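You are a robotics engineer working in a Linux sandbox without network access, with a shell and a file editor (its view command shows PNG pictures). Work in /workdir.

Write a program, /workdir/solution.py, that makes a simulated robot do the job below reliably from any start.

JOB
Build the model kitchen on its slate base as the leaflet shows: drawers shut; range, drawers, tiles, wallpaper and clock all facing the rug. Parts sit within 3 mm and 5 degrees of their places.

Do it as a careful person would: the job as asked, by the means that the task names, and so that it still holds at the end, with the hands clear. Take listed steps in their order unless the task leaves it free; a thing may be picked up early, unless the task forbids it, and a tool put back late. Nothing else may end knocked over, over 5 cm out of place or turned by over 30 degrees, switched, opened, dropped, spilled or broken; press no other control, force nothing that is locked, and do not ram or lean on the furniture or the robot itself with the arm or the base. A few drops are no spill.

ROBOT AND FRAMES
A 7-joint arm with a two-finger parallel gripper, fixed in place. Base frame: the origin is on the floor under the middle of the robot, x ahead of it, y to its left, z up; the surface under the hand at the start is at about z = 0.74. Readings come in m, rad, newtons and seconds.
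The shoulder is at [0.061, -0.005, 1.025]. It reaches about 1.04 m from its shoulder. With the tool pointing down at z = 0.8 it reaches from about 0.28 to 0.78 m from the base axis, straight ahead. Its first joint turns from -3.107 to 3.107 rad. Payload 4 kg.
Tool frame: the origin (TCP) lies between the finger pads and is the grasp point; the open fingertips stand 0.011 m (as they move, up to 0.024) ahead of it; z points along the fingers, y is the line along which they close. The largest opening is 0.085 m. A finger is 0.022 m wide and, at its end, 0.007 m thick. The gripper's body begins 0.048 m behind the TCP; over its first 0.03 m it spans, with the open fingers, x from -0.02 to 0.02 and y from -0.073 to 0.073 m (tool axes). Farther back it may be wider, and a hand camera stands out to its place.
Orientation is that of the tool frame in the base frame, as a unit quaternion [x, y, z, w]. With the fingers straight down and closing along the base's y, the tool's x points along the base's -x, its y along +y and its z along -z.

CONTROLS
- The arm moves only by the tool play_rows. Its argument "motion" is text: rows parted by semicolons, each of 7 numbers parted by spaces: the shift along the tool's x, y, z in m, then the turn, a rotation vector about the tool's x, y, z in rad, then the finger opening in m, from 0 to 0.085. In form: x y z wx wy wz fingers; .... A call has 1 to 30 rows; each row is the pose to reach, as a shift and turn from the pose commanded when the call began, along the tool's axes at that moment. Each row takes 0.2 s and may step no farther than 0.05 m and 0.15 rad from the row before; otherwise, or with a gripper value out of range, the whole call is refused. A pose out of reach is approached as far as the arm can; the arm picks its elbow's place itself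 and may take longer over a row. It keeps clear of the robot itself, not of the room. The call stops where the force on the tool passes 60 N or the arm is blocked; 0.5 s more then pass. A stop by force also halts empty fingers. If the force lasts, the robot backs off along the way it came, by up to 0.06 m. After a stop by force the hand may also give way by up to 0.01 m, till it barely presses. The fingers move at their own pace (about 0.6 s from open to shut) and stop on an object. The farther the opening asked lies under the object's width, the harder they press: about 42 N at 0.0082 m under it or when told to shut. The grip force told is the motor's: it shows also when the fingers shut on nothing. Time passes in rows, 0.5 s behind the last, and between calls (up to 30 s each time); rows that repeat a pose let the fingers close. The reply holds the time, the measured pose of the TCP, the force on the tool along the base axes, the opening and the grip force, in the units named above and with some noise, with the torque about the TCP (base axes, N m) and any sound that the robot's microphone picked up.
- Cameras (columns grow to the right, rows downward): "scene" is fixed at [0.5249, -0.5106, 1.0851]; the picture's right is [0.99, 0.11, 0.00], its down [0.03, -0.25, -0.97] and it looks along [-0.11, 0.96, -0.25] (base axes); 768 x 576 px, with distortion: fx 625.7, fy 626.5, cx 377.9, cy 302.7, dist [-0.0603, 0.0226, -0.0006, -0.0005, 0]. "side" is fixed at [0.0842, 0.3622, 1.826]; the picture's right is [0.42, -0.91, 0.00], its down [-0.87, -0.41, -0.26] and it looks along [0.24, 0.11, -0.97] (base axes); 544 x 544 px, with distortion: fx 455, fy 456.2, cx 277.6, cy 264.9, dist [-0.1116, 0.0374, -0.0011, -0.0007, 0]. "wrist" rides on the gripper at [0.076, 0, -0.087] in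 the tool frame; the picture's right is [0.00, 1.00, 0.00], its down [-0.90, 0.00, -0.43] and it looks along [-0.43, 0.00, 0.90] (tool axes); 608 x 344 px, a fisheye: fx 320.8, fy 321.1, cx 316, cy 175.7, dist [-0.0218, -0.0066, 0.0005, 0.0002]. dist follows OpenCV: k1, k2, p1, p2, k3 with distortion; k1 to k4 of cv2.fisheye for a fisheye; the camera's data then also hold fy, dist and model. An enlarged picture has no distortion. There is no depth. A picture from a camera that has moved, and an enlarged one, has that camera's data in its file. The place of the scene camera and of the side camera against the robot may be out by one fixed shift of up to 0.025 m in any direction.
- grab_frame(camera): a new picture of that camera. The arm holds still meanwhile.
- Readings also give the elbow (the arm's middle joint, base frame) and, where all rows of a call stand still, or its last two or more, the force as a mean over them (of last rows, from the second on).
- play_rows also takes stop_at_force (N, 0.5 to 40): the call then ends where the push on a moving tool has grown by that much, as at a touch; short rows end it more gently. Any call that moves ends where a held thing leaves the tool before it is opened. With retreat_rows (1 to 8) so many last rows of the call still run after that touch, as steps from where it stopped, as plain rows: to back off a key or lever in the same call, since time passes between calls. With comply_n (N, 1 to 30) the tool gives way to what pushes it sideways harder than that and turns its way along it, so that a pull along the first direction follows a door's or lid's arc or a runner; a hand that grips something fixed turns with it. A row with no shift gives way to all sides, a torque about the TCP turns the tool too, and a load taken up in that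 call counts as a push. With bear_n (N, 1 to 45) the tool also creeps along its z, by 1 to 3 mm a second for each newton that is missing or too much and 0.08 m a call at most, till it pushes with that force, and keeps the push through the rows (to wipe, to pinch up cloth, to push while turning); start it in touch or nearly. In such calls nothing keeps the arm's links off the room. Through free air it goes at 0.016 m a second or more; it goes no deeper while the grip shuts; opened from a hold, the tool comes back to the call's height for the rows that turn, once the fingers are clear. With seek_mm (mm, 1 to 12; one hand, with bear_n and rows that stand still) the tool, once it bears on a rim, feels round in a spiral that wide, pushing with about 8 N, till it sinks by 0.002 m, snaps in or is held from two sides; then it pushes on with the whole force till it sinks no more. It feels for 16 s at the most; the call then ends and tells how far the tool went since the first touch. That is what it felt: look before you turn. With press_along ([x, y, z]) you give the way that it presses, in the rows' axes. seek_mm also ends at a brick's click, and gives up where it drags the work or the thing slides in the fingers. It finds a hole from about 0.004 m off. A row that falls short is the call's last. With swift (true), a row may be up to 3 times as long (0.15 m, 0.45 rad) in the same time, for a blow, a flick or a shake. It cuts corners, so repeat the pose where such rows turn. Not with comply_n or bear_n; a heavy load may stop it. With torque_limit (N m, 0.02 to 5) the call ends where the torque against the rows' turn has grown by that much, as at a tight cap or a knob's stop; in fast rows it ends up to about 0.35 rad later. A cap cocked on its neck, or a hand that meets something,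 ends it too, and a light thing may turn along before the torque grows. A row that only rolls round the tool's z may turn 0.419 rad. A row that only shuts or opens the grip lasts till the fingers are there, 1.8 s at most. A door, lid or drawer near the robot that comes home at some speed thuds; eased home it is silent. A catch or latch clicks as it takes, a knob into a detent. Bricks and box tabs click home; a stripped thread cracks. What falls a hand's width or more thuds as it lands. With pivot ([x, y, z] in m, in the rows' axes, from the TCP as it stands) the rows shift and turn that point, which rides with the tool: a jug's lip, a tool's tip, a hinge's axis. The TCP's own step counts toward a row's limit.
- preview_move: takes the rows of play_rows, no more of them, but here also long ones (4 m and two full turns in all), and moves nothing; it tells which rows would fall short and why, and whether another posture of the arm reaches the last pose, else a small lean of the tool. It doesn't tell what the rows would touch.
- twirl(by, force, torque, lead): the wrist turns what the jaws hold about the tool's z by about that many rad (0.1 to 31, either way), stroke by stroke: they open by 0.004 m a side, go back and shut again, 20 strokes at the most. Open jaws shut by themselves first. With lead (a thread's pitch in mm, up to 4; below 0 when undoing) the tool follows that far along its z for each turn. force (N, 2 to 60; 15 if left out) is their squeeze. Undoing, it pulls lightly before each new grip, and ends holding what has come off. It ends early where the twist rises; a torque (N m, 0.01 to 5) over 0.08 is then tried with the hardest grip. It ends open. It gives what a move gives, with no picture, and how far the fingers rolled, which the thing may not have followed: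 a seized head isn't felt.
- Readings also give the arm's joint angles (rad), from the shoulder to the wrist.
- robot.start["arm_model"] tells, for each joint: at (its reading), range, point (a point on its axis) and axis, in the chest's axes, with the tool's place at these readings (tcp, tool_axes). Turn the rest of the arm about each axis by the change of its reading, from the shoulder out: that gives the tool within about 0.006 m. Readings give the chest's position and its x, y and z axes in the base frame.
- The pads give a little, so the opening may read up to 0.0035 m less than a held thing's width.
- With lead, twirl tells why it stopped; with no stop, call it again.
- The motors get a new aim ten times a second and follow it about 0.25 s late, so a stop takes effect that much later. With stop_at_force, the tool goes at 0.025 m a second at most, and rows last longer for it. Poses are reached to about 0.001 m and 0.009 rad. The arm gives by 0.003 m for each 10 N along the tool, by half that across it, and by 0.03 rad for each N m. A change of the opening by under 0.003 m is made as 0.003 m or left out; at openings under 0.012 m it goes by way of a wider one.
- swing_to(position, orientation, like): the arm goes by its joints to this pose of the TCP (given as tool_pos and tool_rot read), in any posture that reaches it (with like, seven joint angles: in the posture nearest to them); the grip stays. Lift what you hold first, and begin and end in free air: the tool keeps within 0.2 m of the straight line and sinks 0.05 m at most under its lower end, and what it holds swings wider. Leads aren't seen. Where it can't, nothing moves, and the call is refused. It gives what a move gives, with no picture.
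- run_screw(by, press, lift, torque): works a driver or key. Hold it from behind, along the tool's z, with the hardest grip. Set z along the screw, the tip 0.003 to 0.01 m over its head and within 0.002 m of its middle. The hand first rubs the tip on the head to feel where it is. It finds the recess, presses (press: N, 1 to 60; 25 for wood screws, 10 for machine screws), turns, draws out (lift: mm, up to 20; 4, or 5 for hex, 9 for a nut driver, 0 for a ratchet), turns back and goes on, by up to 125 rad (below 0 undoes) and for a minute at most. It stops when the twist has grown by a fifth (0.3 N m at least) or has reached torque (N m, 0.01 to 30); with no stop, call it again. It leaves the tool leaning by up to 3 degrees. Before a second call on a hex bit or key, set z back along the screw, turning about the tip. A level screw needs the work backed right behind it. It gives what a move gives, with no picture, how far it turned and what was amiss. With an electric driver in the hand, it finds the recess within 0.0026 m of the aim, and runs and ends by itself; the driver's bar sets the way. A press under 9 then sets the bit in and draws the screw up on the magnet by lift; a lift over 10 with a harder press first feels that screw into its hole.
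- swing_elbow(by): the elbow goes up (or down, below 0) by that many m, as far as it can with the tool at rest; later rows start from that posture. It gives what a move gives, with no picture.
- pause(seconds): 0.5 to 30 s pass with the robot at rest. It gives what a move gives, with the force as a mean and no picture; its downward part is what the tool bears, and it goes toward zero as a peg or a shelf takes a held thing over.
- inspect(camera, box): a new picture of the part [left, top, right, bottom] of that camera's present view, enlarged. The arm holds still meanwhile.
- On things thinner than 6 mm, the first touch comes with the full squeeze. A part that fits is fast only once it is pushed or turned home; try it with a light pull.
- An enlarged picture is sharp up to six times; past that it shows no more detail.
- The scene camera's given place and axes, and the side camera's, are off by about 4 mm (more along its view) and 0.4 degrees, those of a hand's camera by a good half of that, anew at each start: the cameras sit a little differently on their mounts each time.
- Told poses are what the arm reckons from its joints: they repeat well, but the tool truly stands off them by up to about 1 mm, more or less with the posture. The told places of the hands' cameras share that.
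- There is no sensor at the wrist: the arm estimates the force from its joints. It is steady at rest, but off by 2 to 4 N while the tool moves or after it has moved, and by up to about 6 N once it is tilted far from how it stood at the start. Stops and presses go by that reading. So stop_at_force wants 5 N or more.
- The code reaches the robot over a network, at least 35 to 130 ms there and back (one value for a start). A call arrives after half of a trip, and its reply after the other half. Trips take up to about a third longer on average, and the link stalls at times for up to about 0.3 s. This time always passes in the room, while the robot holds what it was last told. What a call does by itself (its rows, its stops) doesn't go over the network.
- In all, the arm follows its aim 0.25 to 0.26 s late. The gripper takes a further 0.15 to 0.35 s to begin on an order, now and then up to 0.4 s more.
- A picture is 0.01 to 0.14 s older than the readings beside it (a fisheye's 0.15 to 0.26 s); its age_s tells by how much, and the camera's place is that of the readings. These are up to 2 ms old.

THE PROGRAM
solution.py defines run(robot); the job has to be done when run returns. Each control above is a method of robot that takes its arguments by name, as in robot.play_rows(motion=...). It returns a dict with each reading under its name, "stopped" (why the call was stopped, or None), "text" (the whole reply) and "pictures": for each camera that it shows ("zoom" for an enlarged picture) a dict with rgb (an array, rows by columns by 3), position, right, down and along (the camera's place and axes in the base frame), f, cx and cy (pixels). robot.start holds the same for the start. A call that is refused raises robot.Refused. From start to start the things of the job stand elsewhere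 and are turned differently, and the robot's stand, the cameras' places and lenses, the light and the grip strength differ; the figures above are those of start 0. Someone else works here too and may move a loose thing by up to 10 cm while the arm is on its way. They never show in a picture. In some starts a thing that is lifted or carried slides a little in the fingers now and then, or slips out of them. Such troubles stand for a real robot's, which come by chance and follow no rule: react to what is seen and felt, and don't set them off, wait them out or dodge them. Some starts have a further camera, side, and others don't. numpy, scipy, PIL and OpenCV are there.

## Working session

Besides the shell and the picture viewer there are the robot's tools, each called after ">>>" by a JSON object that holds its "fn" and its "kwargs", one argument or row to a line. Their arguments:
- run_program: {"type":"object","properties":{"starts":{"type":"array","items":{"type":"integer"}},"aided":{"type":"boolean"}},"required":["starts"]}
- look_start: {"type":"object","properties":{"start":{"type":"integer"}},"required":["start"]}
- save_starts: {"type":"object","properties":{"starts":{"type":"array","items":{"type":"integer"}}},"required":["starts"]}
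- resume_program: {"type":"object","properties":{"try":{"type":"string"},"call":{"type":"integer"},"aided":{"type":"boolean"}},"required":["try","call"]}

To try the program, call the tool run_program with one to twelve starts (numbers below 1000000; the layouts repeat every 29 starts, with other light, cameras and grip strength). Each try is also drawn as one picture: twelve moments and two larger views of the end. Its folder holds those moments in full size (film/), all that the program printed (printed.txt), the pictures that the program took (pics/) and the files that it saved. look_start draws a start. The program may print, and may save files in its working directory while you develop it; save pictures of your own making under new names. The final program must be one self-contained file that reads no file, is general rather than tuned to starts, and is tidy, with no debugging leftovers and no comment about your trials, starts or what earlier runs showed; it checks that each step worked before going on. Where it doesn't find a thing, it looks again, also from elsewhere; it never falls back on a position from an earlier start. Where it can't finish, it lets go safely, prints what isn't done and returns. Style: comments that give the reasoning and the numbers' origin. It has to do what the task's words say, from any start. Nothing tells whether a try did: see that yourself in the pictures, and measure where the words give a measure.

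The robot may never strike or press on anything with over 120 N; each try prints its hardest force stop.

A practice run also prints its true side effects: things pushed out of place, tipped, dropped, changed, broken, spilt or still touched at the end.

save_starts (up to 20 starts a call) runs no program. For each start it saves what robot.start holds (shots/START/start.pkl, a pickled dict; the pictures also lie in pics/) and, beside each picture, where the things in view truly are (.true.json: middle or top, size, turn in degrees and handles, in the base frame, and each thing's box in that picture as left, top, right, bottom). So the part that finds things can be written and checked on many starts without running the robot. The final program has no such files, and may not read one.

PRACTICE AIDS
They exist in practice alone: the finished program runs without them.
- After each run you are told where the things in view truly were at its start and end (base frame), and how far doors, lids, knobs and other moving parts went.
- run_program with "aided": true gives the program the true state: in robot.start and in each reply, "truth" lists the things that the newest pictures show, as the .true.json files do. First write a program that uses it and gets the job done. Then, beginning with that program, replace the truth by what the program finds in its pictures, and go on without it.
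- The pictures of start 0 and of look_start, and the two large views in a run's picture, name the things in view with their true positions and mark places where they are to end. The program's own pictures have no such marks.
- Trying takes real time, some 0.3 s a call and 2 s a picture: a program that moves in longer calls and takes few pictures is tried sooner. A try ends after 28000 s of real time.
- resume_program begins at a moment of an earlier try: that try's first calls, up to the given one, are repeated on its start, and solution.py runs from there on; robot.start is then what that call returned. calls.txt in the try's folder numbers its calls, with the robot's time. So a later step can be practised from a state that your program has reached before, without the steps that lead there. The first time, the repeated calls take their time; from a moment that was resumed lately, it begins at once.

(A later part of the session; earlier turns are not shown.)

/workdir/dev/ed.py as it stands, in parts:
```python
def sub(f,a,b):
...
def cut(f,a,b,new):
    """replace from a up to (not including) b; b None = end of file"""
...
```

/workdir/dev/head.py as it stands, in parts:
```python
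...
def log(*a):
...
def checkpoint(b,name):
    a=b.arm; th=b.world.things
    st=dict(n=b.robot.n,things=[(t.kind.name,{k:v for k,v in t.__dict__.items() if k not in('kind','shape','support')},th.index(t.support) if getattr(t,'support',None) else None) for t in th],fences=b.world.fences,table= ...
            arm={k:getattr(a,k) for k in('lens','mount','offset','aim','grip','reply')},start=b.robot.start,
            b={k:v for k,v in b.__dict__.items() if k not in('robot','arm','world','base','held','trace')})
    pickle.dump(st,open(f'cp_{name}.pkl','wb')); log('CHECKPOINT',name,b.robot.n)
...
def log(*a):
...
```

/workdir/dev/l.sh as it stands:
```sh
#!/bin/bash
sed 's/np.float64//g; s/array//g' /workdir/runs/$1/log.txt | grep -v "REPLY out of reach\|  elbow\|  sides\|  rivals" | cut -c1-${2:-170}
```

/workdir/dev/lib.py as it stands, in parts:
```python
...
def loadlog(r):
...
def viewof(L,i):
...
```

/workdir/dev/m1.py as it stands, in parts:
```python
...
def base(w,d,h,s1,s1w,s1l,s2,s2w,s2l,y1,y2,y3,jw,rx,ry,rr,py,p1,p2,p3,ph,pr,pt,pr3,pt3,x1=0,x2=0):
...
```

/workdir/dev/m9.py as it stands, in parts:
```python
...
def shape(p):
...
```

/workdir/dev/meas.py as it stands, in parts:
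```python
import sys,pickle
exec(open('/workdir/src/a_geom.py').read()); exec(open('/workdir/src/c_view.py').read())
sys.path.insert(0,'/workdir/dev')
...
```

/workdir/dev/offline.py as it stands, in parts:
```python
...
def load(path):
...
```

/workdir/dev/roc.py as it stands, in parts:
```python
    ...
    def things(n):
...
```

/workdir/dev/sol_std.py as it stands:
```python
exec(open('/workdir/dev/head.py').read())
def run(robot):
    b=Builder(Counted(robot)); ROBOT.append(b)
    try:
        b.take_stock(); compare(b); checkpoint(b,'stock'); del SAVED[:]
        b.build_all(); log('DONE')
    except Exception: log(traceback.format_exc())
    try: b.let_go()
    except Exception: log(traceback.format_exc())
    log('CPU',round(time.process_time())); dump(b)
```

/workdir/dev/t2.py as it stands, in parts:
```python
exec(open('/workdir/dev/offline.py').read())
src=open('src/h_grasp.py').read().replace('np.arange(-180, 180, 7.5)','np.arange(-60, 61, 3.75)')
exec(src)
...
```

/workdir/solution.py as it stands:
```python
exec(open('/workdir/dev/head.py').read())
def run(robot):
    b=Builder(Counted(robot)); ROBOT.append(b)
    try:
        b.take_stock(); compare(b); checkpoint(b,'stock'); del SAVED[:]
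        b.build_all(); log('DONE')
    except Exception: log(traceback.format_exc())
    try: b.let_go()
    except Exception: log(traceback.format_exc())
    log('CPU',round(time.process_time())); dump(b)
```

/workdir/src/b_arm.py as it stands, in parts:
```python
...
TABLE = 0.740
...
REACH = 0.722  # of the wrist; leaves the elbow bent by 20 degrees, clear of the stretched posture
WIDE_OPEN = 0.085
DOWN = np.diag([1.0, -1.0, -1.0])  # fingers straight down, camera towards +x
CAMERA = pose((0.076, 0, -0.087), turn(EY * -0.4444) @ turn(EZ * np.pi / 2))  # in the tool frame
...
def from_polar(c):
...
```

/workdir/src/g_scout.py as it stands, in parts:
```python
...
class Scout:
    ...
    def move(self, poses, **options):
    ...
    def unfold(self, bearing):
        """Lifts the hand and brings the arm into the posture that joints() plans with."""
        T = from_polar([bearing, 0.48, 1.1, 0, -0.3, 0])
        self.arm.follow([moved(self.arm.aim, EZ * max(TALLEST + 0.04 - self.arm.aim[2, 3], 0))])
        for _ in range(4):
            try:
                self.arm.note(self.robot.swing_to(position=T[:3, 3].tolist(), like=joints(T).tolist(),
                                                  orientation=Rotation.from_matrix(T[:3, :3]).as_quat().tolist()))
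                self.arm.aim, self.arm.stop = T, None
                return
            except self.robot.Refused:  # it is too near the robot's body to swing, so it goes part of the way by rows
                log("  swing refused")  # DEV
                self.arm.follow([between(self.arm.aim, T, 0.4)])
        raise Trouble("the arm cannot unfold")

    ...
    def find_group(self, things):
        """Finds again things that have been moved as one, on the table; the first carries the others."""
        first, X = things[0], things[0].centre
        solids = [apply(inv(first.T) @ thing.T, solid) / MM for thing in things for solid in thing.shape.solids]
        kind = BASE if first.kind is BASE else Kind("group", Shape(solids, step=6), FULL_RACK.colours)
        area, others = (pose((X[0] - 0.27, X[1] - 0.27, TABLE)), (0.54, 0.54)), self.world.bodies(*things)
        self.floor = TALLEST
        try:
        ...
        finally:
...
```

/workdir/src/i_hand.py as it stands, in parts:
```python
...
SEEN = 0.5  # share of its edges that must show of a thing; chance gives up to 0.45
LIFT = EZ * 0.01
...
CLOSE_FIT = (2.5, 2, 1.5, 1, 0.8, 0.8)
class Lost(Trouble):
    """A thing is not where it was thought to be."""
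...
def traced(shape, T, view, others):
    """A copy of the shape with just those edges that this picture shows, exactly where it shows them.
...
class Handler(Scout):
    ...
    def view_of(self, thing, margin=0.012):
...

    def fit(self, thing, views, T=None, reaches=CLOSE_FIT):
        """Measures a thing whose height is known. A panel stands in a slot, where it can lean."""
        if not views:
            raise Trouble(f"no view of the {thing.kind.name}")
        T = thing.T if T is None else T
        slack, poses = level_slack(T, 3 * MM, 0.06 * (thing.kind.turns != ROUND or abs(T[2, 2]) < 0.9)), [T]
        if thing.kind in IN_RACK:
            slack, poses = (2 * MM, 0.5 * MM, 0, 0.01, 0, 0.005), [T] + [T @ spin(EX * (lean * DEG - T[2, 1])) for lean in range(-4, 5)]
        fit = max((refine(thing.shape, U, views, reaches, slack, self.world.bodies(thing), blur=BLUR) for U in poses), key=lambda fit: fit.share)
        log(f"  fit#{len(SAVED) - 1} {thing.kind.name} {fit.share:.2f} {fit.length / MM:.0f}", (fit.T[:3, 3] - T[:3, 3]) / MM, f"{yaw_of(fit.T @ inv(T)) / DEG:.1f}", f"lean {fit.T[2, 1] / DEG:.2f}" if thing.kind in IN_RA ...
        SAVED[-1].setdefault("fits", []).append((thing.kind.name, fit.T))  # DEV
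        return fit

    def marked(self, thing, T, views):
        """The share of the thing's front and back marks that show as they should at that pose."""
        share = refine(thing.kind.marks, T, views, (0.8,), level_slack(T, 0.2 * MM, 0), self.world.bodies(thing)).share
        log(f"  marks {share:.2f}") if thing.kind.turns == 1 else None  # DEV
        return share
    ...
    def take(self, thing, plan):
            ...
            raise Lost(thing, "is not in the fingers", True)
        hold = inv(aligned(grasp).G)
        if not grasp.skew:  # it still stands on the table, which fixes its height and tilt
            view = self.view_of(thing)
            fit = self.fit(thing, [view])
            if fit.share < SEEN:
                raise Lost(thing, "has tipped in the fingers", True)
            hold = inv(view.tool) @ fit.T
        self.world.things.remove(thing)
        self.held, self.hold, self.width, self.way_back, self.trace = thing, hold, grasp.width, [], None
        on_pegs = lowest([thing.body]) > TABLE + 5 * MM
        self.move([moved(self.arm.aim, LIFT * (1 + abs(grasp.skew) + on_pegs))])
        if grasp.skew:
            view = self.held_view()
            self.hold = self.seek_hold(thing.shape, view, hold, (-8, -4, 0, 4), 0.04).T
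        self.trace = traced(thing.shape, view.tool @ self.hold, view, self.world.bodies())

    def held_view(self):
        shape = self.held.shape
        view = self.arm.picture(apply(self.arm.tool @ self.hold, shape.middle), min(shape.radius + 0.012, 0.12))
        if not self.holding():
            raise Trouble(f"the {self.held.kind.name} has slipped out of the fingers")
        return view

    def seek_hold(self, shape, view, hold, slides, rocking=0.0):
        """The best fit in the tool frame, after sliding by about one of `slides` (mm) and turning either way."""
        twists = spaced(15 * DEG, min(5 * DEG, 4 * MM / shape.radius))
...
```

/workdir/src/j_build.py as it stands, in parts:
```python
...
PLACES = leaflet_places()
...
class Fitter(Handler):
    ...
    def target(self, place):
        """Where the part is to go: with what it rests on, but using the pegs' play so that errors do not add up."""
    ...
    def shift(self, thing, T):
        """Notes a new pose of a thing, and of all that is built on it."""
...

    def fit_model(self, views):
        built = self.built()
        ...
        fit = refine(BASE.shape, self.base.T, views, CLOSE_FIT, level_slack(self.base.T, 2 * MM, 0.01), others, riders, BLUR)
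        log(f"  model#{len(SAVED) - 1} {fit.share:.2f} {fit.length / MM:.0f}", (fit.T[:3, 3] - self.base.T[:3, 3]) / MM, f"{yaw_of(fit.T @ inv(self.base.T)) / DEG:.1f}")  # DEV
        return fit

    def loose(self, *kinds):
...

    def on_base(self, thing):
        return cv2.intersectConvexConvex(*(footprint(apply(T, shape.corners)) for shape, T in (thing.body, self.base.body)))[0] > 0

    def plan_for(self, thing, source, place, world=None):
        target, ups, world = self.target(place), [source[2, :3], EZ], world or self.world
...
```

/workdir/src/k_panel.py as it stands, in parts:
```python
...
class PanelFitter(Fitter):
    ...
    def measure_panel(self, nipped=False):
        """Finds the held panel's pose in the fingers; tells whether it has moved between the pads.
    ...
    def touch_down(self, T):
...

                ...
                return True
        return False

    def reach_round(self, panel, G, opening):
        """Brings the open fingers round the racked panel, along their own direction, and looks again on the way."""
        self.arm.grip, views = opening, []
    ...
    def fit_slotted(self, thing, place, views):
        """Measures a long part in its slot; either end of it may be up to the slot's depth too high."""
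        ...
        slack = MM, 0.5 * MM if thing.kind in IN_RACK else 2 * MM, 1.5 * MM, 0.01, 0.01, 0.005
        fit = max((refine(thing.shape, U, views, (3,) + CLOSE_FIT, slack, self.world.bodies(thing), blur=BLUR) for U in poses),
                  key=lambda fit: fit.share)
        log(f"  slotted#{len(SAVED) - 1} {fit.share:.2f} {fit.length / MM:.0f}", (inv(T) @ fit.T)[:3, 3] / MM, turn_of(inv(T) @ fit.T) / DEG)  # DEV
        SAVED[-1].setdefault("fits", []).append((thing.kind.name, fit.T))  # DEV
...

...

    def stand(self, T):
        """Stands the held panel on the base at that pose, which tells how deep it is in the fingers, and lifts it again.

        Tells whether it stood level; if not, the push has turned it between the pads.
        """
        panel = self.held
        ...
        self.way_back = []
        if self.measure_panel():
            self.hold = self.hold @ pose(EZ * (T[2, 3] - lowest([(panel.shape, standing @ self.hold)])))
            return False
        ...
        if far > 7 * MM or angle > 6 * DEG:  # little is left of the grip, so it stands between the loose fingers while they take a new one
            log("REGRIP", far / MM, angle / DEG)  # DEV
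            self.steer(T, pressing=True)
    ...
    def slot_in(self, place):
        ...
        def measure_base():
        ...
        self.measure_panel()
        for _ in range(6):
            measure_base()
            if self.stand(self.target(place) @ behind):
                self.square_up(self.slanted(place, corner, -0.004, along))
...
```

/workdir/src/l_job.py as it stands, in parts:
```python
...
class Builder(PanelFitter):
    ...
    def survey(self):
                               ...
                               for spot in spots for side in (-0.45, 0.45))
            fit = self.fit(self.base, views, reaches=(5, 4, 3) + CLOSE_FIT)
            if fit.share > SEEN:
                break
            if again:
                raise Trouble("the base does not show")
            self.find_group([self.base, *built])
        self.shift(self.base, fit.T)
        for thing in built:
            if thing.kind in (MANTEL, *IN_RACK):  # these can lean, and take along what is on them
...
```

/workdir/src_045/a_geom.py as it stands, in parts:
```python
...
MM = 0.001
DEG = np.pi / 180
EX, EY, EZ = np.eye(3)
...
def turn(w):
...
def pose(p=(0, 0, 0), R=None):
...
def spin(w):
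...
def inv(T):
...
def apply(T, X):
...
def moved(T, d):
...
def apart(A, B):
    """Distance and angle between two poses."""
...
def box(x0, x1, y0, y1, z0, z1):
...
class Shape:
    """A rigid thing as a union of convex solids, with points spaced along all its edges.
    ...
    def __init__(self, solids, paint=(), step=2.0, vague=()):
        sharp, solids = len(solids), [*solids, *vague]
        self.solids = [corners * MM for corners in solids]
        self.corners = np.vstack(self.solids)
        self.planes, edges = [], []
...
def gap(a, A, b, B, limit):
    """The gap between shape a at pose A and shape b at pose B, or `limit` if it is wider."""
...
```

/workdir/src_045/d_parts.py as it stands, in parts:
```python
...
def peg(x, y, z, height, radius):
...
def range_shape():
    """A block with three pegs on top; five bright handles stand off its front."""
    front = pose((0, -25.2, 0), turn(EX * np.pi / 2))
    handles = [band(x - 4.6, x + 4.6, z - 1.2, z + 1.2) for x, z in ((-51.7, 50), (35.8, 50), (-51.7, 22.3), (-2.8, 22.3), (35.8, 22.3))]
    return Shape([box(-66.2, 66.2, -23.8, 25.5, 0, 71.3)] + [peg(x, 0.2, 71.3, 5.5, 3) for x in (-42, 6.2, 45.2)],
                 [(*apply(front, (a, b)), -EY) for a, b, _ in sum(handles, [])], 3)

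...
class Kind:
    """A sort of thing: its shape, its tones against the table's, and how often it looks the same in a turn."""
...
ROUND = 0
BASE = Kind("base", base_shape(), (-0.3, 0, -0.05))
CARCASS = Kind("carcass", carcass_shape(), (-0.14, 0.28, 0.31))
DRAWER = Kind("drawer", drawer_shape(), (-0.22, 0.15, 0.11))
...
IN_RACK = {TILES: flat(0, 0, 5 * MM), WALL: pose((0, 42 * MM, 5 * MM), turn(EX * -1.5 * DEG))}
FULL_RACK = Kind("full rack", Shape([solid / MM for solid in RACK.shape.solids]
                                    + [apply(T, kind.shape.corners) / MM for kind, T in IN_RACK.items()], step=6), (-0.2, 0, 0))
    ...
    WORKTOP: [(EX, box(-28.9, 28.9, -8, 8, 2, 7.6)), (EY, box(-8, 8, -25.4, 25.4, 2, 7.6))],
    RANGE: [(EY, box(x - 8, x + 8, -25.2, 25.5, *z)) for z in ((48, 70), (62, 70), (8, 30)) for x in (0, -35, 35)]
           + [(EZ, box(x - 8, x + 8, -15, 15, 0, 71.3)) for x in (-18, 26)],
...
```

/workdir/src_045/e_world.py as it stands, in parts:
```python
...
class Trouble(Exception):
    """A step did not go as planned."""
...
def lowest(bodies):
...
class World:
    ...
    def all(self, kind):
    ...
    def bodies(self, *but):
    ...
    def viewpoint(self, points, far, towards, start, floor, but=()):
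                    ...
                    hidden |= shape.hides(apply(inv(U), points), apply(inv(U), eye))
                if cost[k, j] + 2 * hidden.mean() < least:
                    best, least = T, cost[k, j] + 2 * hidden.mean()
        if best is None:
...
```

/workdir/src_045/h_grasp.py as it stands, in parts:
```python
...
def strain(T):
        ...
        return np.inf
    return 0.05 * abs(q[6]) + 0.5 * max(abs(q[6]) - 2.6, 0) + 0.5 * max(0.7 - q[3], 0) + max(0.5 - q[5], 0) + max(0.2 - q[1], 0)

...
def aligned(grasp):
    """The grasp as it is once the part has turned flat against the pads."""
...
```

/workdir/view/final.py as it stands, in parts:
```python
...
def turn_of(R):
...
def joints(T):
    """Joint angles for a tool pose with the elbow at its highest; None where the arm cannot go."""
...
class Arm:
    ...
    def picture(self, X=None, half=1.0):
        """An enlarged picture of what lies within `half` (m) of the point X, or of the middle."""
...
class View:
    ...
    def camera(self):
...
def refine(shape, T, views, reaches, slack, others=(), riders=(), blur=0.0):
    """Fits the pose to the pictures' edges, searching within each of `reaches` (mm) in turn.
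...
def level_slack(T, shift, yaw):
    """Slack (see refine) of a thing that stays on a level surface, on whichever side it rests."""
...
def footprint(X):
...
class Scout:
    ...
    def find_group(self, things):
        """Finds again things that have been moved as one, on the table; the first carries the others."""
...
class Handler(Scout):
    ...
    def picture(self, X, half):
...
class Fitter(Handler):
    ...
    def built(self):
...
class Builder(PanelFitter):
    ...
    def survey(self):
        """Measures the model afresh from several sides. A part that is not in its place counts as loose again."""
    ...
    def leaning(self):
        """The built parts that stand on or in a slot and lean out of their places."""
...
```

```bash
cd /workdir; rm -rf src_044; cp -r src src_046; cat > /tmp/e1.py <<'E'
exec(open('/workdir/dev/ed.py').read())
# range
sub('d_parts.py','''    """A block with three pegs on top; five bright handles stand off its front."""
    front = pose((0, -25.2, 0), turn(EX * np.pi / 2))''','''    """A block under a plate with three pegs; five bright handles stand off its front."""
    front = pose((0, -25.7, 0), turn(EX * np.pi / 2))''')
sub('d_parts.py','''    return Shape([box(-66.2, 66.2, -23.8, 25.5, 0, 71.3)] + [peg(x, 0.2, 71.3, 5.5, 3) for x in (-42, 6.2, 45.2)],
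                 [(*apply''','''    blocks = [box(-66.4, 66.4, -25.5, 25.5, 67.3, 71.3), box(-66.4, 66.4, -23.6, 25.5, 0, 67.3)]
    return Shape(blocks + [peg(x, 0.2, 71.3, 5.5, 3) for x in (-42, 6.2, 45.2)],
                 [(*apply''')
sub('d_parts.py','box(x - 8, x + 8, -25.2, 25.5, *z)','box(x - 8, x + 8, -25.4, 25.4, *z)')
# shape keeps its paint
sub('a_geom.py','''        self.solids = [corners * MM for corners in solids]
''','''        self.solids, self.paint = [corners * MM for corners in solids], paint
''')
sub('g_scout.py','''        kind = BASE if first.kind is BASE else Kind("group", Shape(solids, step=6), FULL_RACK.colours)''',
'''        kind = Kind("group", Shape(solids, first.shape.paint, 6), (BASE if first.kind is BASE else FULL_RACK).colours)''')
sub('g_scout.py','''for thing in things for solid in thing.shape.solids]''','''for thing in things if thing.kind is not DRAWER for solid in thing.shape.solids]''')
# mast
sub('b_arm.py','''WIDE_OPEN = 0.085
''','''MAST = 1.55  # rad; beyond this turn of the first joint the elbow has to dodge the mast on the robot's stand
WIDE_OPEN = 0.085
''')
sub('e_world.py','''                if cost[k, j] + 2 * hidden.mean() < least:
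                    best, least = T, cost[k, j] + 2 * hidden.mean()''','''                total = cost[k, j] + 2 * hidden.mean() + 2 * max(q[0] - MAST, 0)
                if total < least:
                    best, least = T, total''')
sub('h_grasp.py','''    return 0.05 * abs(q[6]) + 0.5 * max(abs(q[6]) - 2.6, 0) + 0.5 * max(0.7 - q[3], 0) + max(0.5 - q[5], 0) + max(0.2 - q[1], 0)''',
'''    beyond = np.maximum([q[0] - MAST, 0.2 - q[1], 0.7 - q[3], 0.5 - q[5], abs(q[6]) - 2.6], 0)
    return 0.05 * abs(q[6]) + beyond @ [0.5, 1, 0.5, 1, 0.5]''')
sub('g_scout.py','T = from_polar([bearing, 0.48, 1.1, 0, -0.3, 0])','T = from_polar([min(bearing, MAST - 0.25), 0.48, 1.1, 0, -0.3, 0])')
# fit: several starts
cut('i_hand.py','    def fit(self, thing, views','        log(f"  fit#','''    def fit(self, thing, views, T=None, reaches=CLOSE_FIT):
        """Measures a thing whose height is known. A panel stands in a slot, where it can lean."""
        if not views:
            raise Trouble(f"no view of the {thing.kind.name}")
        T = thing.T if T is None else T
        slack, others = level_slack(T, 3 * MM, 0.06 * (thing.kind.turns != ROUND or abs(T[2, 2]) < 0.9)), self.world.bodies(thing)
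        # A fit that is poor may have caught on the wrong side of a thin wall, so it is begun from beside that too.
        rivals = [moved(T, T[:3, axis] * [1, 1, 0] * side * 2.5 * MM) for axis in np.argsort(np.abs(T[2, :3]))[:2] for side in (1, -1)]
        if thing.kind in IN_RACK:
            most = 2 if self.on_base(thing) else 4  # degrees, by the play of the slots
            slack, rivals = (2 * MM, 0.5 * MM, 0, 0.01, 0, 0.005), [T @ spin(EX * (lean * DEG - T[2, 1])) for lean in range(-most, most + 1)]
        fit = refine(thing.shape, T, views, reaches, slack, others, blur=BLUR)
        if fit.share < 0.75 or thing.kind in IN_RACK:
            rival = max((refine(thing.shape, U, views, reaches, slack, others, blur=BLUR) for U in rivals), key=lambda fit: fit.share)
            log(f"  rival {fit.share:.2f} {rival.share:.2f}", (rival.T - fit.T)[:3, 3] / MM) if rival.share > fit.share + 0.06 and thing.kind not in IN_RACK else None  # DEV
            fit = rival if rival.share > fit.share + 0.06 * (thing.kind not in IN_RACK) else fit
''')
sub('j_build.py','''    def on_base(self, thing):
        return cv2.intersectConvexConvex(*(footprint(apply(T, shape.corners)) for shape, T in (thing.body, self.base.body)))[0] > 0

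''','')
sub('i_hand.py','''    def fit(self, thing, views, T=None''','''    def on_base(self, thing):
        return cv2.intersectConvexConvex(*(footprint(apply(T, shape.corners)) for shape, T in (thing.body, self.base.body)))[0] > 0

    def fit(self, thing, views, T=None''')
# take: centred start, hooked drawer
cut('i_hand.py','        hold = inv(aligned(grasp).G)\n','    def held_view','''        hold = inv(aligned(grasp).G)
        if not grasp.skew:  # it still stands on the table, which fixes its height and tilt; the pads have centred it
            view = self.view_of(thing)
            closing = view.tool[:3, 1] * [1, 1, 0]
            fit = self.fit(thing, [view], moved(thing.T, closing * ((view.tool - thing.T @ grasp.G)[:3, 3] @ closing)))
            if fit.share < SEEN:
                raise Lost(thing, "has tipped in the fingers", True)
            hold = inv(view.tool) @ fit.T
        self.world.things.remove(thing)
        self.held, self.hold, self.width, self.way_back, self.trace = thing, hold, grasp.width, [], None
        # A drawer whose back is still in a carcass would lift that too.
        hooks = [other for other in self.world.all(CARCASS)
                 if thing.kind is DRAWER and gap(thing.shape, moved(thing.T, 2 * LIFT), *other.body, 0) < -MM]
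        for carcass in hooks[:1]:
            inside = apply(inv(carcass.T) @ thing.T, thing.shape.corners)[:, 1].max() - carcass.shape.lo[1]
            log("  unhook", inside / MM)  # DEV
            self.move([moved(self.arm.aim, -carcass.T[:3, 1] * (inside + 0.012))], stride=0.005)
        on_pegs = lowest([thing.body]) > TABLE + 5 * MM
        self.move([moved(self.arm.aim, LIFT * (1 + abs(grasp.skew) + on_pegs))])
        if grasp.skew or hooks:
            view = self.held_view()
            self.hold = self.seek_hold(thing.shape, view, hold, (-8, -4, 0, 4), 0.04).T
        self.trace = traced(thing.shape, view.tool @ self.hold, view, self.world.bodies())

''')
# slotted
cut('k_panel.py','        fit = max((refine(thing.shape, U, views, (3,) + CLOSE_FIT, slack','        log(f"  slotted','''        others, ends = self.world.bodies(thing), np.outer((length, -length), EX)
        fits = [refine(thing.shape, U, views, (3,) + CLOSE_FIT, slack, others, blur=BLUR) for U in poses]
        # Its long level edges fit as well at other heights if it leans, but it cannot be lower than the slot's floor.
        fits = [fit for fit in fits if apply(inv(T) @ fit.T, ends)[:, 2].min() > -1.5 * MM]
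        fit = max(fits + [self.fit(thing, views, T)], key=lambda fit: fit.share + 0.05 * (abs(fit.T[2, 3] - T[2, 3]) < 0.1 * MM))
''')
# stand
sub('k_panel.py','''    def stand(self, T):
        """Stands the held panel on the base at that pose, which tells how deep it is in the fingers, and lifts it again.

        Tells whether it stood level; if not, the push has turned it between the pads.
        """''','''    def stand(self, T, again):
        """Stands the held panel on the base at that pose, which tells how deep it is in the fingers, and lifts it again.

        Tells whether it stood level; if not, the push has turned it between the pads.
        """''')
cut('k_panel.py','        if self.measure_panel():\n            self.hold = self.hold @ pose(EZ * (T[2, 3]','            log("REGRIP"','''        turned = self.measure_panel()
        if turned:
            self.hold = self.hold @ pose(EZ * (T[2, 3] - lowest([(panel.shape, standing @ self.hold)])))
        far, angle = apart(inv(self.hold), self.first_grasp)
        # If it turns again, or little is left of the grip, it stands between the loose fingers while they take a new one.
        if turned and again or not turned and (far > 7 * MM or angle > 6 * DEG):
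''')
sub('k_panel.py','''            return False
        return True

    def slot_in''','''            return False
        return not turned

    def slot_in''')
sub('k_panel.py','''        for _ in range(6):
            measure_base()
            if self.stand(self.target(place) @ behind):''','''        for attempt in range(6):
            measure_base()
            if self.stand(self.target(place) @ behind, attempt % 2):''')
# survey
cut('l_job.py','            fit = self.fit(self.base, views, reaches=(5, 4, 3) + CLOSE_FIT)','            if again:','''            T = self.fit(self.base, views, reaches=(5, 4, 3) + CLOSE_FIT).T
            fits = [self.fit(self.base, [view], T) for view in views]
            if np.average([fit.share for fit in fits], weights=[fit.length + 1e-6 for fit in fits]) > SEEN:
                break
''')
sub('l_job.py','''        self.shift(self.base, fit.T)
        for thing in built:''','''        self.shift(self.base, T)
        # The arm's own error differs from one posture to the next, so each view is shifted until it agrees on the base.
        for view, fit in zip(views, fits):
            if fit.share > SEEN and fit.length > 0.3 and apart(fit.T, T)[0] < 2.5 * MM:
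                view.told = T @ inv(fit.T) @ view.told
        for thing in built:''')
E
python3 /tmp/e1.py
sed -i "s/if k not in('robot','arm','world','base','held','trace')/if k not in('robot','arm','world','base','held','trace','reserved','lost')/" dev/head.py; cat dev/offline.py; cat dev/t3.py | head -40
```

```text
exec(open('/workdir/dev/head.py').read().replace("START=int(os.getcwd().split('start')[-1]); LOG=open('log.txt','w')","START=0; LOG=sys.stdout"))
class Fake:
    Refused=Exception; start=None
def load(path):
    b=restore(Builder,Fake(),path); ROBOT.clear()
    feet=np.vstack([apply(T,s.corners) for s,T in b.world.bodies(*b.world.all(STAND))]); b.world.table=ConvexHull(feet[feet[:,2]<TABLE+0.01,:2]).equations
    return b
def fill(b,n):
    "pretend place n is built"
    p=PLACES[n]; t=next(t for t in b.world.all(p.kind) if t.place is None); t.T=b.base.T@p.T; t.place=n
exec(open('/workdir/dev/offline.py').read())
class Dry(Builder):
    def study(s,t): pass
    def study_rack(s,t): pass
    def take(s,t,plan):
        s.world.things.remove(t); s.held,s.hold=t,inv(aligned(plan.grasp).G); s.arm.opening=s.arm.grip=plan.grasp.width; s.arm.aim=moved(plan.source@plan.grasp.G,LIFT); s.plan=plan
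    def carry(s,T):
        goal=moved(T@inv(s.hold),EZ*0.025); t0=time.time(); way=s.world.low_route(s.arm.aim,goal,s.load(),CARRY,LOW_MARGIN)
        if not way:
            try: way=sum(s.world.route(s.arm.aim,goal,s.load(),s.floor),[]); print('   rrt',s.held.kind.name,len(way),round(max(T[2,3] for T in way),3),round(time.time()-t0))
            except Trouble: print('   NO ROUTE',s.held.kind.name)
        t=s.held; s.held=None; t.T=T; s.world.things.append(t); return t
    def set_down(s,T,o): s.carry(T)
    def swing_rack(s,side,angle):
        g=s.rack_hook(side,angle); print('   swing',side,round(angle/DEG),g and (g.G[:3,3]/MM,g.G[:3,2],round(g.skew/DEG))); D=s.swing(side,angle)
        for t in s.rack_group(): t.T=D@t.T
    def nudge(s,t): raise Trouble('nudge '+t.kind.name)
_log=log
def log(*a):
    if a[0]=='stage': print('  ',*a)
for f in sorted(sum((glob.glob(f'runs/{p}/cp_stock.pkl') for p in sys.argv[1:]),[])):
    b=load(f[5:]); b.__class__=Dry; print(f[5:-13]); t0=time.time()
    for n,p in enumerate(PLACES):
        b.return_rack(p.kind)
        if p.kind in IN_RACK: fill(b,n); continue
        try: plan=b.fetch(p); t=b.carry(moved(plan.target,EZ*p.sink if p.kind is not DRAWER else -b.base.T[:3,1]*0.04)); t.T=b.base.T@p.T; t.place=n
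        except Trouble as e: print('   FAIL',n,e); fill(b,n)
    print('   time',round(time.time()-t0),flush=True)
```

```bash
cd /workdir; dev/l.sh 046_start6 150 | grep -A12 "CHECKPOINT 18"| cut -c1-200; dev/l.sh 046_start0 150 | grep "slotted\|CHECKPOINT 13"; cat > dev/q2.py <<'E'
exec(open('/workdir/dev/offline.py').read())
b=load('046_start6/cp_18.pkl'); L=loadlog('046_6'); idx=[i for i,l in enumerate(L['pics']) if l['tag']=='survey']; print(idx)
V=[viewof(L,i) for i in idx]; SAVED.append({})
calls=[V[:10],V[10:14]]
b.looks=lambda w: (list(w),calls.pop(0))[1]
T0=b.base.T.copy(); t=time.time()
b.survey(); print(time.time()-t,b.leaning(),b.lost)
t=time.time(); b.find_group([b.base,*b.built()]); print(time.time()-t)
E
python3 dev/q2.py | cut -c1-170
```

```text
[1984] CHECKPOINT 18 1602
[2168]   fit#375 base 0.49 7717 [ 0.02 -1.14 -0.  ] -0.1 
[2201] group base [((0.26), ([ 0.28, -0.2 , -0.  ]))]
[2201] TROUBLE the base is nowhere to be seen
[2201] Traceback (most recent call last):
  File "/workdir/src/l_job.py", line 282, in build_all
    self.survey()
    ~~~~~~~~~~~^^
  File "/workdir/src/l_job.py", line 159, in survey
    self.find_group([self.base, *built])
    ~~~~~~~~~~~~~~~^^^^^^^^^^^^^^^^^^^^^
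  File "/workdir/src/g_scout.py", line 302, in find_group
    raise Trouble(f"the {first.kind.name} is nowhere to be seen")
[1314] CHECKPOINT 13 1103
[1419]   slotted#269 0.80 1274 [ 0.4  -0.03 -8.97] [-0.31  0.    0.02]
[366, 367, 368, 369, 370, 371, 372, 373, 374, 375, 376, 377, 378, 379]
   fit#0 base 0.49 7717 [ 0.02 -1.14 -0.  ] -0.1 
   fit#0 base 0.81 1402 [-0.86  2.26  0.  ] 0.1 
   fit#0 base 0.80 665 [0.06 0.32 0.  ] 0.1 
   fit#0 base 0.88 1465 [-0.81  2.1  -0.  ] 0.1 
   fit#0 base 0.87 1472 [-0.04 -0.03 -0.  ] 0.1 
   fit#0 base 0.83 831 [-0.53  1.78  0.  ] 0.0 
   fit#0 base 0.83 1480 [-0.05 -0.1  -0.  ] 0.0 
   fit#0 base 0.94 26 [-1.27  1.27 -0.  ] -0.0 
   fit#0 base 0.94 89 [ 0.01  0.2  -0.  ] 0.0 
   fit#0 base 0.88 211 [-0.03  3.25  0.  ] 0.3 
   fit#0 base 0.90 91 [0.57 0.99 0.  ] -0.2 
   fit#0 tile panel 0.59 240 [ 0.79 -0.86 -0.  ] -0.7 lean 0.86
   fit#0 mantel 0.55 3784 [-0.07  0.24 -0.  ] 0.9 
   fit#0 clock 0.56 719 [0.15 1.55 0.01] -0.8 
   fit#0 clock 0.57 547 [0.16 1.57 0.01] -0.6 
   audit 18 clock 0.57 861 [0.48 0.48 0.76] [0.35 0.46 0.02] best 0.57 [-0.54  2.33  0.11] [  0.88  -0.38 179.62]
   fit#0 vase 0.44 410 [-0.13  2.27  0.02] 0.0 
   audit 17 vase 0.46 414 [0.31 0.62 0.71] [0.18 0.48 0.17] best 0.48 [-0.72  2.48 -0.51] [2.8  1.   0.16]
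   fit#0 plant 0.68 232 [0.26 0.76 0.01] 0.0 
   audit 16 plant 0.70 229 [0.37 0.61 1.56] [0.11 0.21 0.17] best 0.68 [0.21 0.8  1.33] [0.25 0.56 0.17]
   fit#0 hotplate lid 0.65 923 [0.05 0.03 0.  ] 0.0 
   audit 13 hotpl 0.69 981 [ 0.84 -0.23  0.13] [ 1.24 -0.07 -0.11] best 0.65 [ 0.81 -0.45 -0.  ] [ 0.   -0.   -0.11]
   fit#0 hotplate lid 0.64 1054 [ 0.1   0.13 -0.  ] 0.0 
   audit 12 hotpl 0.69 1076 [ 0.49  0.11 -0.05] [ 1.25  0.34 -0.11] best 0.64 [ 0.61 -0.28 -0.  ] [ 0.   -0.   -0.11]
   fit#0 scone board 0.49 616 [0.12 0.87 0.  ] 0.0 
   audit 11 scone 0.68 941 [ 0.28 -0.11  0.79] [ 0.33  0.27 -0.11] best 0.68 [ 0.23 -0.05  0.9 ] [ 1.09  0.61 -0.11]
   fit#0 worktop 0.62 1316 [0.47 0.15 0.  ] 0.2 
   audit 9 workt 0.70 1412 [-0.01  0.33  0.67] [-0.22  0.34 -1.33] best 0.70 [-0.02  0.31  0.7 ] [-0.23  0.37 -1.3 ]
   fit#0 worktop 0.64 1386 [0.55 0.32 0.  ] 0.1 
   audit 8 workt 0.67 1337 [-0.12  0.55 -0.14] [ 0.32 -0.2   0.17] best 0.68 [0.57 0.02 0.69] [-0.13 -0.17  0.16]
   fit#0 drawer 0.66 607 [0.84 0.07 0.  ] 0.7 
   audit 7 drawe 0.73 610 [-0.73 -0.57 -0.3 ] [-1.44  0.1  -1.19] best 0.66 [-0.78 -0.07  0.  ] [-0.   -0.   -0.92]
   fit#0 drawer 0.68 525 [-0.06  0.19  0.  ] 0.0 
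   audit 6 drawe 0.70 543 [-0.15 -0.74  0.4 ] [-0.47 -0.03 -1.37] best 0.68 [ 0.03 -0.33  0.  ] [ 0.   -0.   -1.31]
   fit#0 drawer 0.63 672 [ 0.55 -0.2   0.  ] 0.2 
   audit 5 drawe 0.68 625 [-1.11 -0.5  -0.06] [-0.71 -0.09 -1.56] best 0.63 [-1.07 -0.32  0.  ] [-0.   -0.   -1.49]
   fit#0 drawer 0.74 495 [ 0.63 -1.04 -0.  ] 0.2 
   audit 4 drawe 0.81 494 [-0.43  0.62 -0.98] [-1.24  0.37  0.22] best 0.74 [0.18 0.53 0.  ] [ 0.   -0.    0.27]
   fit#0 drawer 0.68 649 [ 1.14 -0.73  0.  ] 0.2 
   audit 3 drawe 0.73 638 [-0.17  0.88 -1.23] [-0.62  0.32  0.18] best 0.68 [1.09 0.44 0.  ] [ 0.   -0.    0.08]
   fit#0 drawer 0.71 583 [ 0.71 -0.3   0.  ] -0.0 
   audit 2 drawe 0.80 549 [ 0.57  0.17 -0.35] [-0.95  0.35  0.24] best 0.71 [0.73 0.31 0.  ] [ 0.   -0.    0.16]
26.165192365646362 [] []
 group base [(np.float64(0.41), array([ 0.5 ,  0.94, -0.  ]))]
1.298924446105957
```

```bash
cd /workdir; grep -h calibrated runs/046_*/log.txt | cut -c1-80; cat > dev/q3.py <<'E'
exec(open('/workdir/dev/offline.py').read())
for r in (6,1,7,12):
    b=load(f'046_start{r}/cp_18.pkl'); L=loadlog(f'046_{r}'); idx=[i for i,l in enumerate(L['pics']) if l['tag']=='survey'][:6]; print(r,L['M'][:3,3]/MM)
    for i in idx:
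        v=viewof(L,i); f=refine(BASE.shape,b.base.T,[v],(4,3,2,1.5,1,.8,.8,.8),(.01,.01,.01,.02,.02,.02),b.world.bodies(b.base),[(t.shape,inv(b.base.T)@t.T) for t in b.built() if t.kind in (WORKTOP,RANGE)][:0])
        D=inv(b.base.T)@f.T; X=apply(f.T,(0,-0.03,0)); Y=apply(b.base.T,(0,-0.03,0))
        print(i,round(f.share,2),(X-Y)@b.base.T[:3,:3]/MM,turn_of(D)/DEG,'cam',(X-Y)@v.camera[:3,:3]/MM,round(np.linalg.norm(v.eye-X),2),joints(v.tool),v.picture.get('age_s'))
E
python3 dev/q3.py | cut -c1-190
```

```text
[54] calibrated 6 [ 3.47  2.51 -6.15] [-0.04  0.29 -0.12] [395.61 439.04 762.  ]
[162] calibrated 17 [ 3.93  2.03 -6.04] [-0.1   0.21 -0.09] [395.6  439.03 762. 
[52] calibrated 7 [-0.74 -1.04  0.23] [-0.09  0.15 -0.14] [468.36 227.08 762.  ]
[169] calibrated 17 [-0.29 -0.74  0.28] [-0.04  0.1  -0.15] [468.24 227.03 762. 
[54] calibrated 6 [-1.51  2.4  -0.38] [-0.08  0.1  -0.12] [397.6  368.09 762.  ]
[168] calibrated 17 [-1.34  2.52 -0.31] [-0.04  0.08 -0.17] [397.57 368.02 762. 
[51] calibrated 6 [ 1.29 -0.47 -2.66] [0.2  0.1  0.33] [467.63 367.91 762.  ] -4
[167] calibrated 17 [ 1.44 -0.96 -2.42] [0.13 0.1  0.26] [467.61 367.87 762.  ] 
[52] calibrated 6 [-2.83  0.51  0.  ] [-0.02  0.15 -0.1 ] [396.29 369.4  762.  ]
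[163] calibrated 17 [-1.22  0.89 -0.42] [ 0.04 -0.06 -0.11] [396.15 369.27 762. 
[51] calibrated 6 [-0.13 -1.42 -5.74] [-0.18  0.14  0.45] [326.61 438.7  762.  ]
[163] calibrated 15 [ 0.38  0.47 -6.07] [0.1  0.14 0.3 ] [326.38 438.74 762.  ] 
[52] calibrated 7 [-1.38  0.25  7.6 ] [ 0.05 -0.02  0.31] [289.74 402.93 762.  ]
[163] calibrated 18 [-0.98  0.28  7.64] [ 0.05 -0.07  0.24] [289.78 402.96 762. 
[52] calibrated 7 [ 2.74 -0.62  0.23] [-0.12  0.    0.19] [324.94 438.8  762.  ]
[165] calibrated 18 [ 2.81 -1.05  0.28] [-0.17 -0.01  0.17] [324.95 438.8  762. 
6 [ 0.38  0.47 -6.07]
366 0.84 [-1.59  0.01  0.45] [-0.02  0.27  0.04] cam [ 0.56 -1.17 -1.02] 0.3 [1.39 0.34 0.   2.01 0.66 0.48 0.64] 0.219
367 0.8 [ 0.68 -0.53 -0.05] [ 0.19  0.16 -0.01] cam [-0.71 -0.   -0.49] 0.25 [ 0.72  0.46  0.    1.92 -0.9   0.73 -2.79] 0.199
368 0.88 [-1.31  0.05  0.33] [0.42 0.23 0.03] cam [ 1.13  0.38 -0.62] 0.26 [1.38 0.57 0.   1.55 0.49 1.08 2.22] 0.213
369 0.87 [ 0.78 -0.84 -0.01] [ 0.14  0.   -0.04] cam [-0.71 -0.41 -0.8 ] 0.26 [ 0.59  0.46  0.    1.85 -0.73  0.82 -2.52] 0.215
370 0.86 [-0.99 -0.34  0.95] [0.8  0.32 0.15] cam [ 0.64  0.04 -1.26] 0.25 [1.08 0.32 0.   1.96 0.48 0.62 1.77] 0.217
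371 0.83 [ 0.73 -0.79 -0.28] [-0.03 -0.05 -0.09] cam [-0.89 -0.39 -0.52] 0.29 [ 0.41  0.43  0.    1.89 -0.74  0.81 -2.49] 0.204
1 [-0.29 -0.74  0.28]
352 0.85 [-0.83 -0.32 -0.21] [-0.16  0.27  0.04] cam [ 0.52  0.74 -0.18] 0.29 [1.5  0.52 0.   2.16 1.13 0.93 2.68] 0.156
353 0.85 [ 0.07 -0.44 -0.05] [0.25 0.19 0.07] cam [ 0.22 -0.28 -0.27] 0.24 [ 0.44  0.22  0.    2.11 -0.53  0.58 -1.68] 0.182
354 0.88 [-0.5  -0.11  0.07] [0.28 0.2  0.1 ] cam [ 0.37  0.29 -0.23] 0.26 [1.06 0.35 0.   2.12 0.95 0.73 2.63] 0.169
355 0.91 [ 0.2  -0.14 -0.11] [0.13 0.05 0.03] cam [-0.21 -0.15 -0.08] 0.26 [ 0.12  0.48  0.    1.7  -0.51  1.03 -2.14] 0.166
356 0.93 [-0.02 -0.08  0.04] [0.38 0.04 0.03] cam [-0.   -0.03 -0.09] 0.24 [0.63 0.27 0.   2.11 0.72 0.48 2.59] 0.167
357 0.87 [ 0.07 -0.49  0.19] [0.01 0.04 0.03] cam [ 0.16 -0.2  -0.47] 0.29 [-0.01  0.53  0.    1.62 -0.5   1.05 -1.72] 0.176
[2028]   REPLY stops so far 4
7 [-0.98  0.28  7.64]
357 0.9 [-0.73 -0.37  0.22] [-0.15  0.2   0.  ] cam [-0.56  0.08 -0.64] 0.3 [ 1.93  0.54  0.    2.11  1.16  0.91 -1.67] 0.198
358 0.92 [ 0.14 -0.09 -0.12] [0.09 0.24 0.05] cam [-0.03 -0.2  -0.04] 0.23 [ 1.22  0.22  0.    2.14  0.01  0.33 -2.84] 0.193
359 0.92 [-0.48  0.01  0.16] [0.37 0.19 0.05] cam [ 0.22  0.39 -0.23] 0.25 [1.6  0.62 0.   1.62 0.64 1.19 2.58] 0.209
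360 0.94 [-0.06 -0.32  0.23] [ 0.15 -0.01 -0.03] cam [ 0.24  0.04 -0.32] 0.25 [ 0.76  0.2   0.    2.19 -0.75  0.47 -1.91] 0.201
361 0.93 [-0.65  0.13  0.31] [0.32 0.22 0.04] cam [ 0.26  0.6  -0.33] 0.23 [1.48 0.55 0.   1.8  0.73 1.08 2.4 ] 0.215
362 0.91 [ 0.19 -0.12  0.02] [-0.12 -0.08 -0.  ] cam [-0.12 -0.1  -0.16] 0.28 [ 0.6   0.22  0.    2.1  -0.52  0.59 -2.15] 0.196
12 [-1.34  2.52 -0.31]
346 0.9 [-0.2  -0.69  0.29] [-0.23  0.21  0.06] cam [-0.33 -0.08 -0.69] 0.29 [1.22 0.29 0.   2.09 0.69 0.46 1.07] 0.189
347 0.9 [ 0.91 -0.06 -0.18] [0.2  0.16 0.  ] cam [-0.4   0.83 -0.12] 0.24 [ 0.3   0.58  0.    2.02 -1.16  0.92 -2.79] 0.175
348 0.94 [-0.02 -0.44  0.18] [0.03 0.13 0.04] cam [-0.25 -0.08 -0.39] 0.26 [1.05 0.32 0.   1.96 0.48 0.62 1.76] 0.157
349 0.92 [ 0.95 -0.01  0.1 ] [ 0.41 -0.06 -0.12] cam [-0.45  0.78 -0.31] 0.26 [ 0.22  0.59  0.    1.79 -0.85  1.02 -2.77] 0.188
350 0.92 [-0.16 -0.68  0.52] [0.37 0.22 0.07] cam [-0.2  -0.08 -0.85] 0.24 [0.89 0.33 0.   1.94 0.47 0.62 2.24] 0.183
351 0.91 [ 1.11 -0.07  0.21] [-0.05 -0.03 -0.02] cam [-0.7   0.72 -0.51] 0.29 [ 0.11  0.63  0.    1.64 -0.73  1.11 -2.5 ] 0.172
```

```bash
cd /workdir; cat > /tmp/e1.py <<'E'
exec(open('/workdir/dev/ed.py').read())
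cut('j_build.py','    def fit_model(self, views):','        log(f"  model#','''    def fit_model(self, views, reaches=CLOSE_FIT):
        """Measures the base together with the parts that show from above and sit firmly on it."""
        firm = [thing for thing in self.built() if thing.kind in (WORKTOP, RANGE, SCONES, LID)]
        riders, others = [(thing.shape, inv(self.base.T) @ thing.T) for thing in firm], self.world.bodies(self.base, *firm)
        fit = refine(BASE.shape, self.base.T, views, reaches, level_slack(self.base.T, 2 * MM, 0.01), others, riders, BLUR)
''')
sub('l_job.py','''            T = self.fit(self.base, views, reaches=(5, 4, 3) + CLOSE_FIT).T
            fits = [self.fit(self.base, [view], T) for view in views]
''','''            self.shift(self.base, self.fit(self.base, views, reaches=(5, 4, 3) + CLOSE_FIT).T)
            fits = [self.fit_model([view], (4, 3) + CLOSE_FIT) for view in views]
''')
sub('l_job.py','''        self.shift(self.base, T)
        # The arm's''','''        # The arm's''')
sub('l_job.py','''apart(fit.T, T)[0] < 2.5 * MM:
                view.told = T @ inv(fit.T) @ view.told''','''apart(fit.T, self.base.T)[0] < 3.5 * MM:
                view.told = self.base.T @ inv(fit.T) @ view.told''')
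E
python3 /tmp/e1.py; python3 dev/q2.py | cut -c1-150 | head -24
cat > dev/q4.py <<'E'
exec(open('/workdir/dev/offline.py').read())
SAVED.append({})
b=load('046_start0/cp_13.pkl'); L=loadlog('046_0'); V=[viewof(L,i) for i in range(266,270)]; t=b.world.all(TILES)[0]; t.T=b.target(PLACES[14]); b.base.T=L['B']; t.T=b.target(PLACES[14]); b.fit_slotted(t,PLACES[14],V)
b=load('046_start5/cp_6.pkl'); L=loadlog('046_5'); t=b.loose(DRAWER)[0]; t.T=L['pics'][270]['fits'][-1][1]; b.fit(t,[viewof(L,271)])
t.T=L['pics'][282]['fits'][-1][1]; b.fit(t,[viewof(L,281),viewof(L,282)])
E
python3 dev/q4.py
```

```text
[366, 367, 368, 369, 370, 371, 372, 373, 374, 375, 376, 377, 378, 379]
   fit#0 base 0.49 7717 [ 0.02 -1.14 -0.  ] -0.1 
   model#0 0.71 1993 [-0.82  2.27  0.  ] 0.1
   model#0 0.61 1414 [0.14 0.32 0.  ] 0.0
   model#0 0.71 2499 [-0.72  2.12  0.  ] 0.0
   model#0 0.71 2486 [-0.02  0.02  0.  ] 0.1
   model#0 0.66 1573 [-0.48  1.82  0.  ] 0.0
   model#0 0.75 2229 [ 0.01 -0.1   0.  ] 0.0
   model#0 0.71 901 [0.18 2.28 0.  ] 0.0
   model#0 0.73 1214 [ 0.22  0.27 -0.  ] 0.0
   model#0 0.69 1436 [-0.57  2.75  0.  ] 0.0
   model#0 0.70 867 [ 0.34  0.58 -0.  ] 0.0
   fit#0 tile panel 0.63 251 [ 0.96 -0.62  0.01] -0.6 lean 1.13
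   fit#0 mantel 0.72 3784 [-0.18  0.18  0.01] 0.8 
   fit#0 clock 0.61 727 [-0.24 -0.18  0.02] 0.3 
   fit#0 clock 0.56 554 [-0.17 -0.13  0.01] 0.9 
   audit 18 clock 0.72 877 [ 0.66 -0.01  0.99] [ 0.32  0.34 -0.24] best 0.61 [0.39 0.52 0.13] [0.25 0.55 0.41]
   fit#0 vase 0.57 414 [-0.1  -0.07 -0.  ] 0.0 
   audit 17 vase 0.57 413 [ 0.52 -0.05  0.98] [0.15 0.56 0.01] best 0.61 [ 0.78 -0.23  1.44] [ 0.19 -0.36  0.01]
   fit#0 plant 0.81 233 [0.04 0.44 0.01] 0.0 
   audit 16 plant 0.85 229 [0.37 0.34 1.62] [0.17 0.24 0.01] best 0.86 [0.45 0.29 1.55] [-0.05 -0.17  0.01]
   fit#0 hotplate lid 0.74 925 [-0.03 -0.06 -0.  ] 0.0 
   audit 13 hotpl 0.79 993 [ 0.86 -0.39  0.2 ] [ 1.38 -0.21 -0.11] best 0.74 [ 0.81 -0.57 -0.  ] [ 0.   -0.   -0.11]
   fit#0 hotplate lid 0.73 1051 [ 0.01  0.09 -0.  ] 0.0 
   fit#0 tile panel 0.77 1295 [ 0.41 -0.82 -0.01] -0.1 lean -0.11
   slotted#0 0.77 1295 [ 0.87 -0.29 -0.01] [-0.11  0.   -0.06]
   rival 0.64 0.70 [-2.82  0.95  0.  ]
   fit#0 drawer 0.70 405 [-1.5   1.66  0.  ] 0.6 
   rival 0.73 0.82 [-2.92  0.56  0.  ]
   fit#0 drawer 0.82 864 [-2.92  0.56  0.  ] -0.1 
```

```bash
cd /workdir; timeout 560 python3 dev/t3.py 046_start7 046_start9 | cut -c1-150; cp dev/sol_std.py solution.py; free -g; nproc
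```

```text
046_start7
   time 64
046_start9
   swing 1 18 (array([125.  ,   0.  ,  48.93]), array([-0.64,  0.  , -0.77]), 0)
   stage range 2.27 [ 0.   -0.47 -0.88] 28 [0. 0. 1.] [0. 0. 1.]
   rrt range 44 1.086 15
   swing 1 -18 (array([125.  ,   0.  ,  48.93]), array([-0.64,  0.  , -0.77]), 0)
   time 101
               total        used        free      shared  buff/cache   available
Mem:               3           0           3           0           0           3
Swap:              0           0           0
2
```

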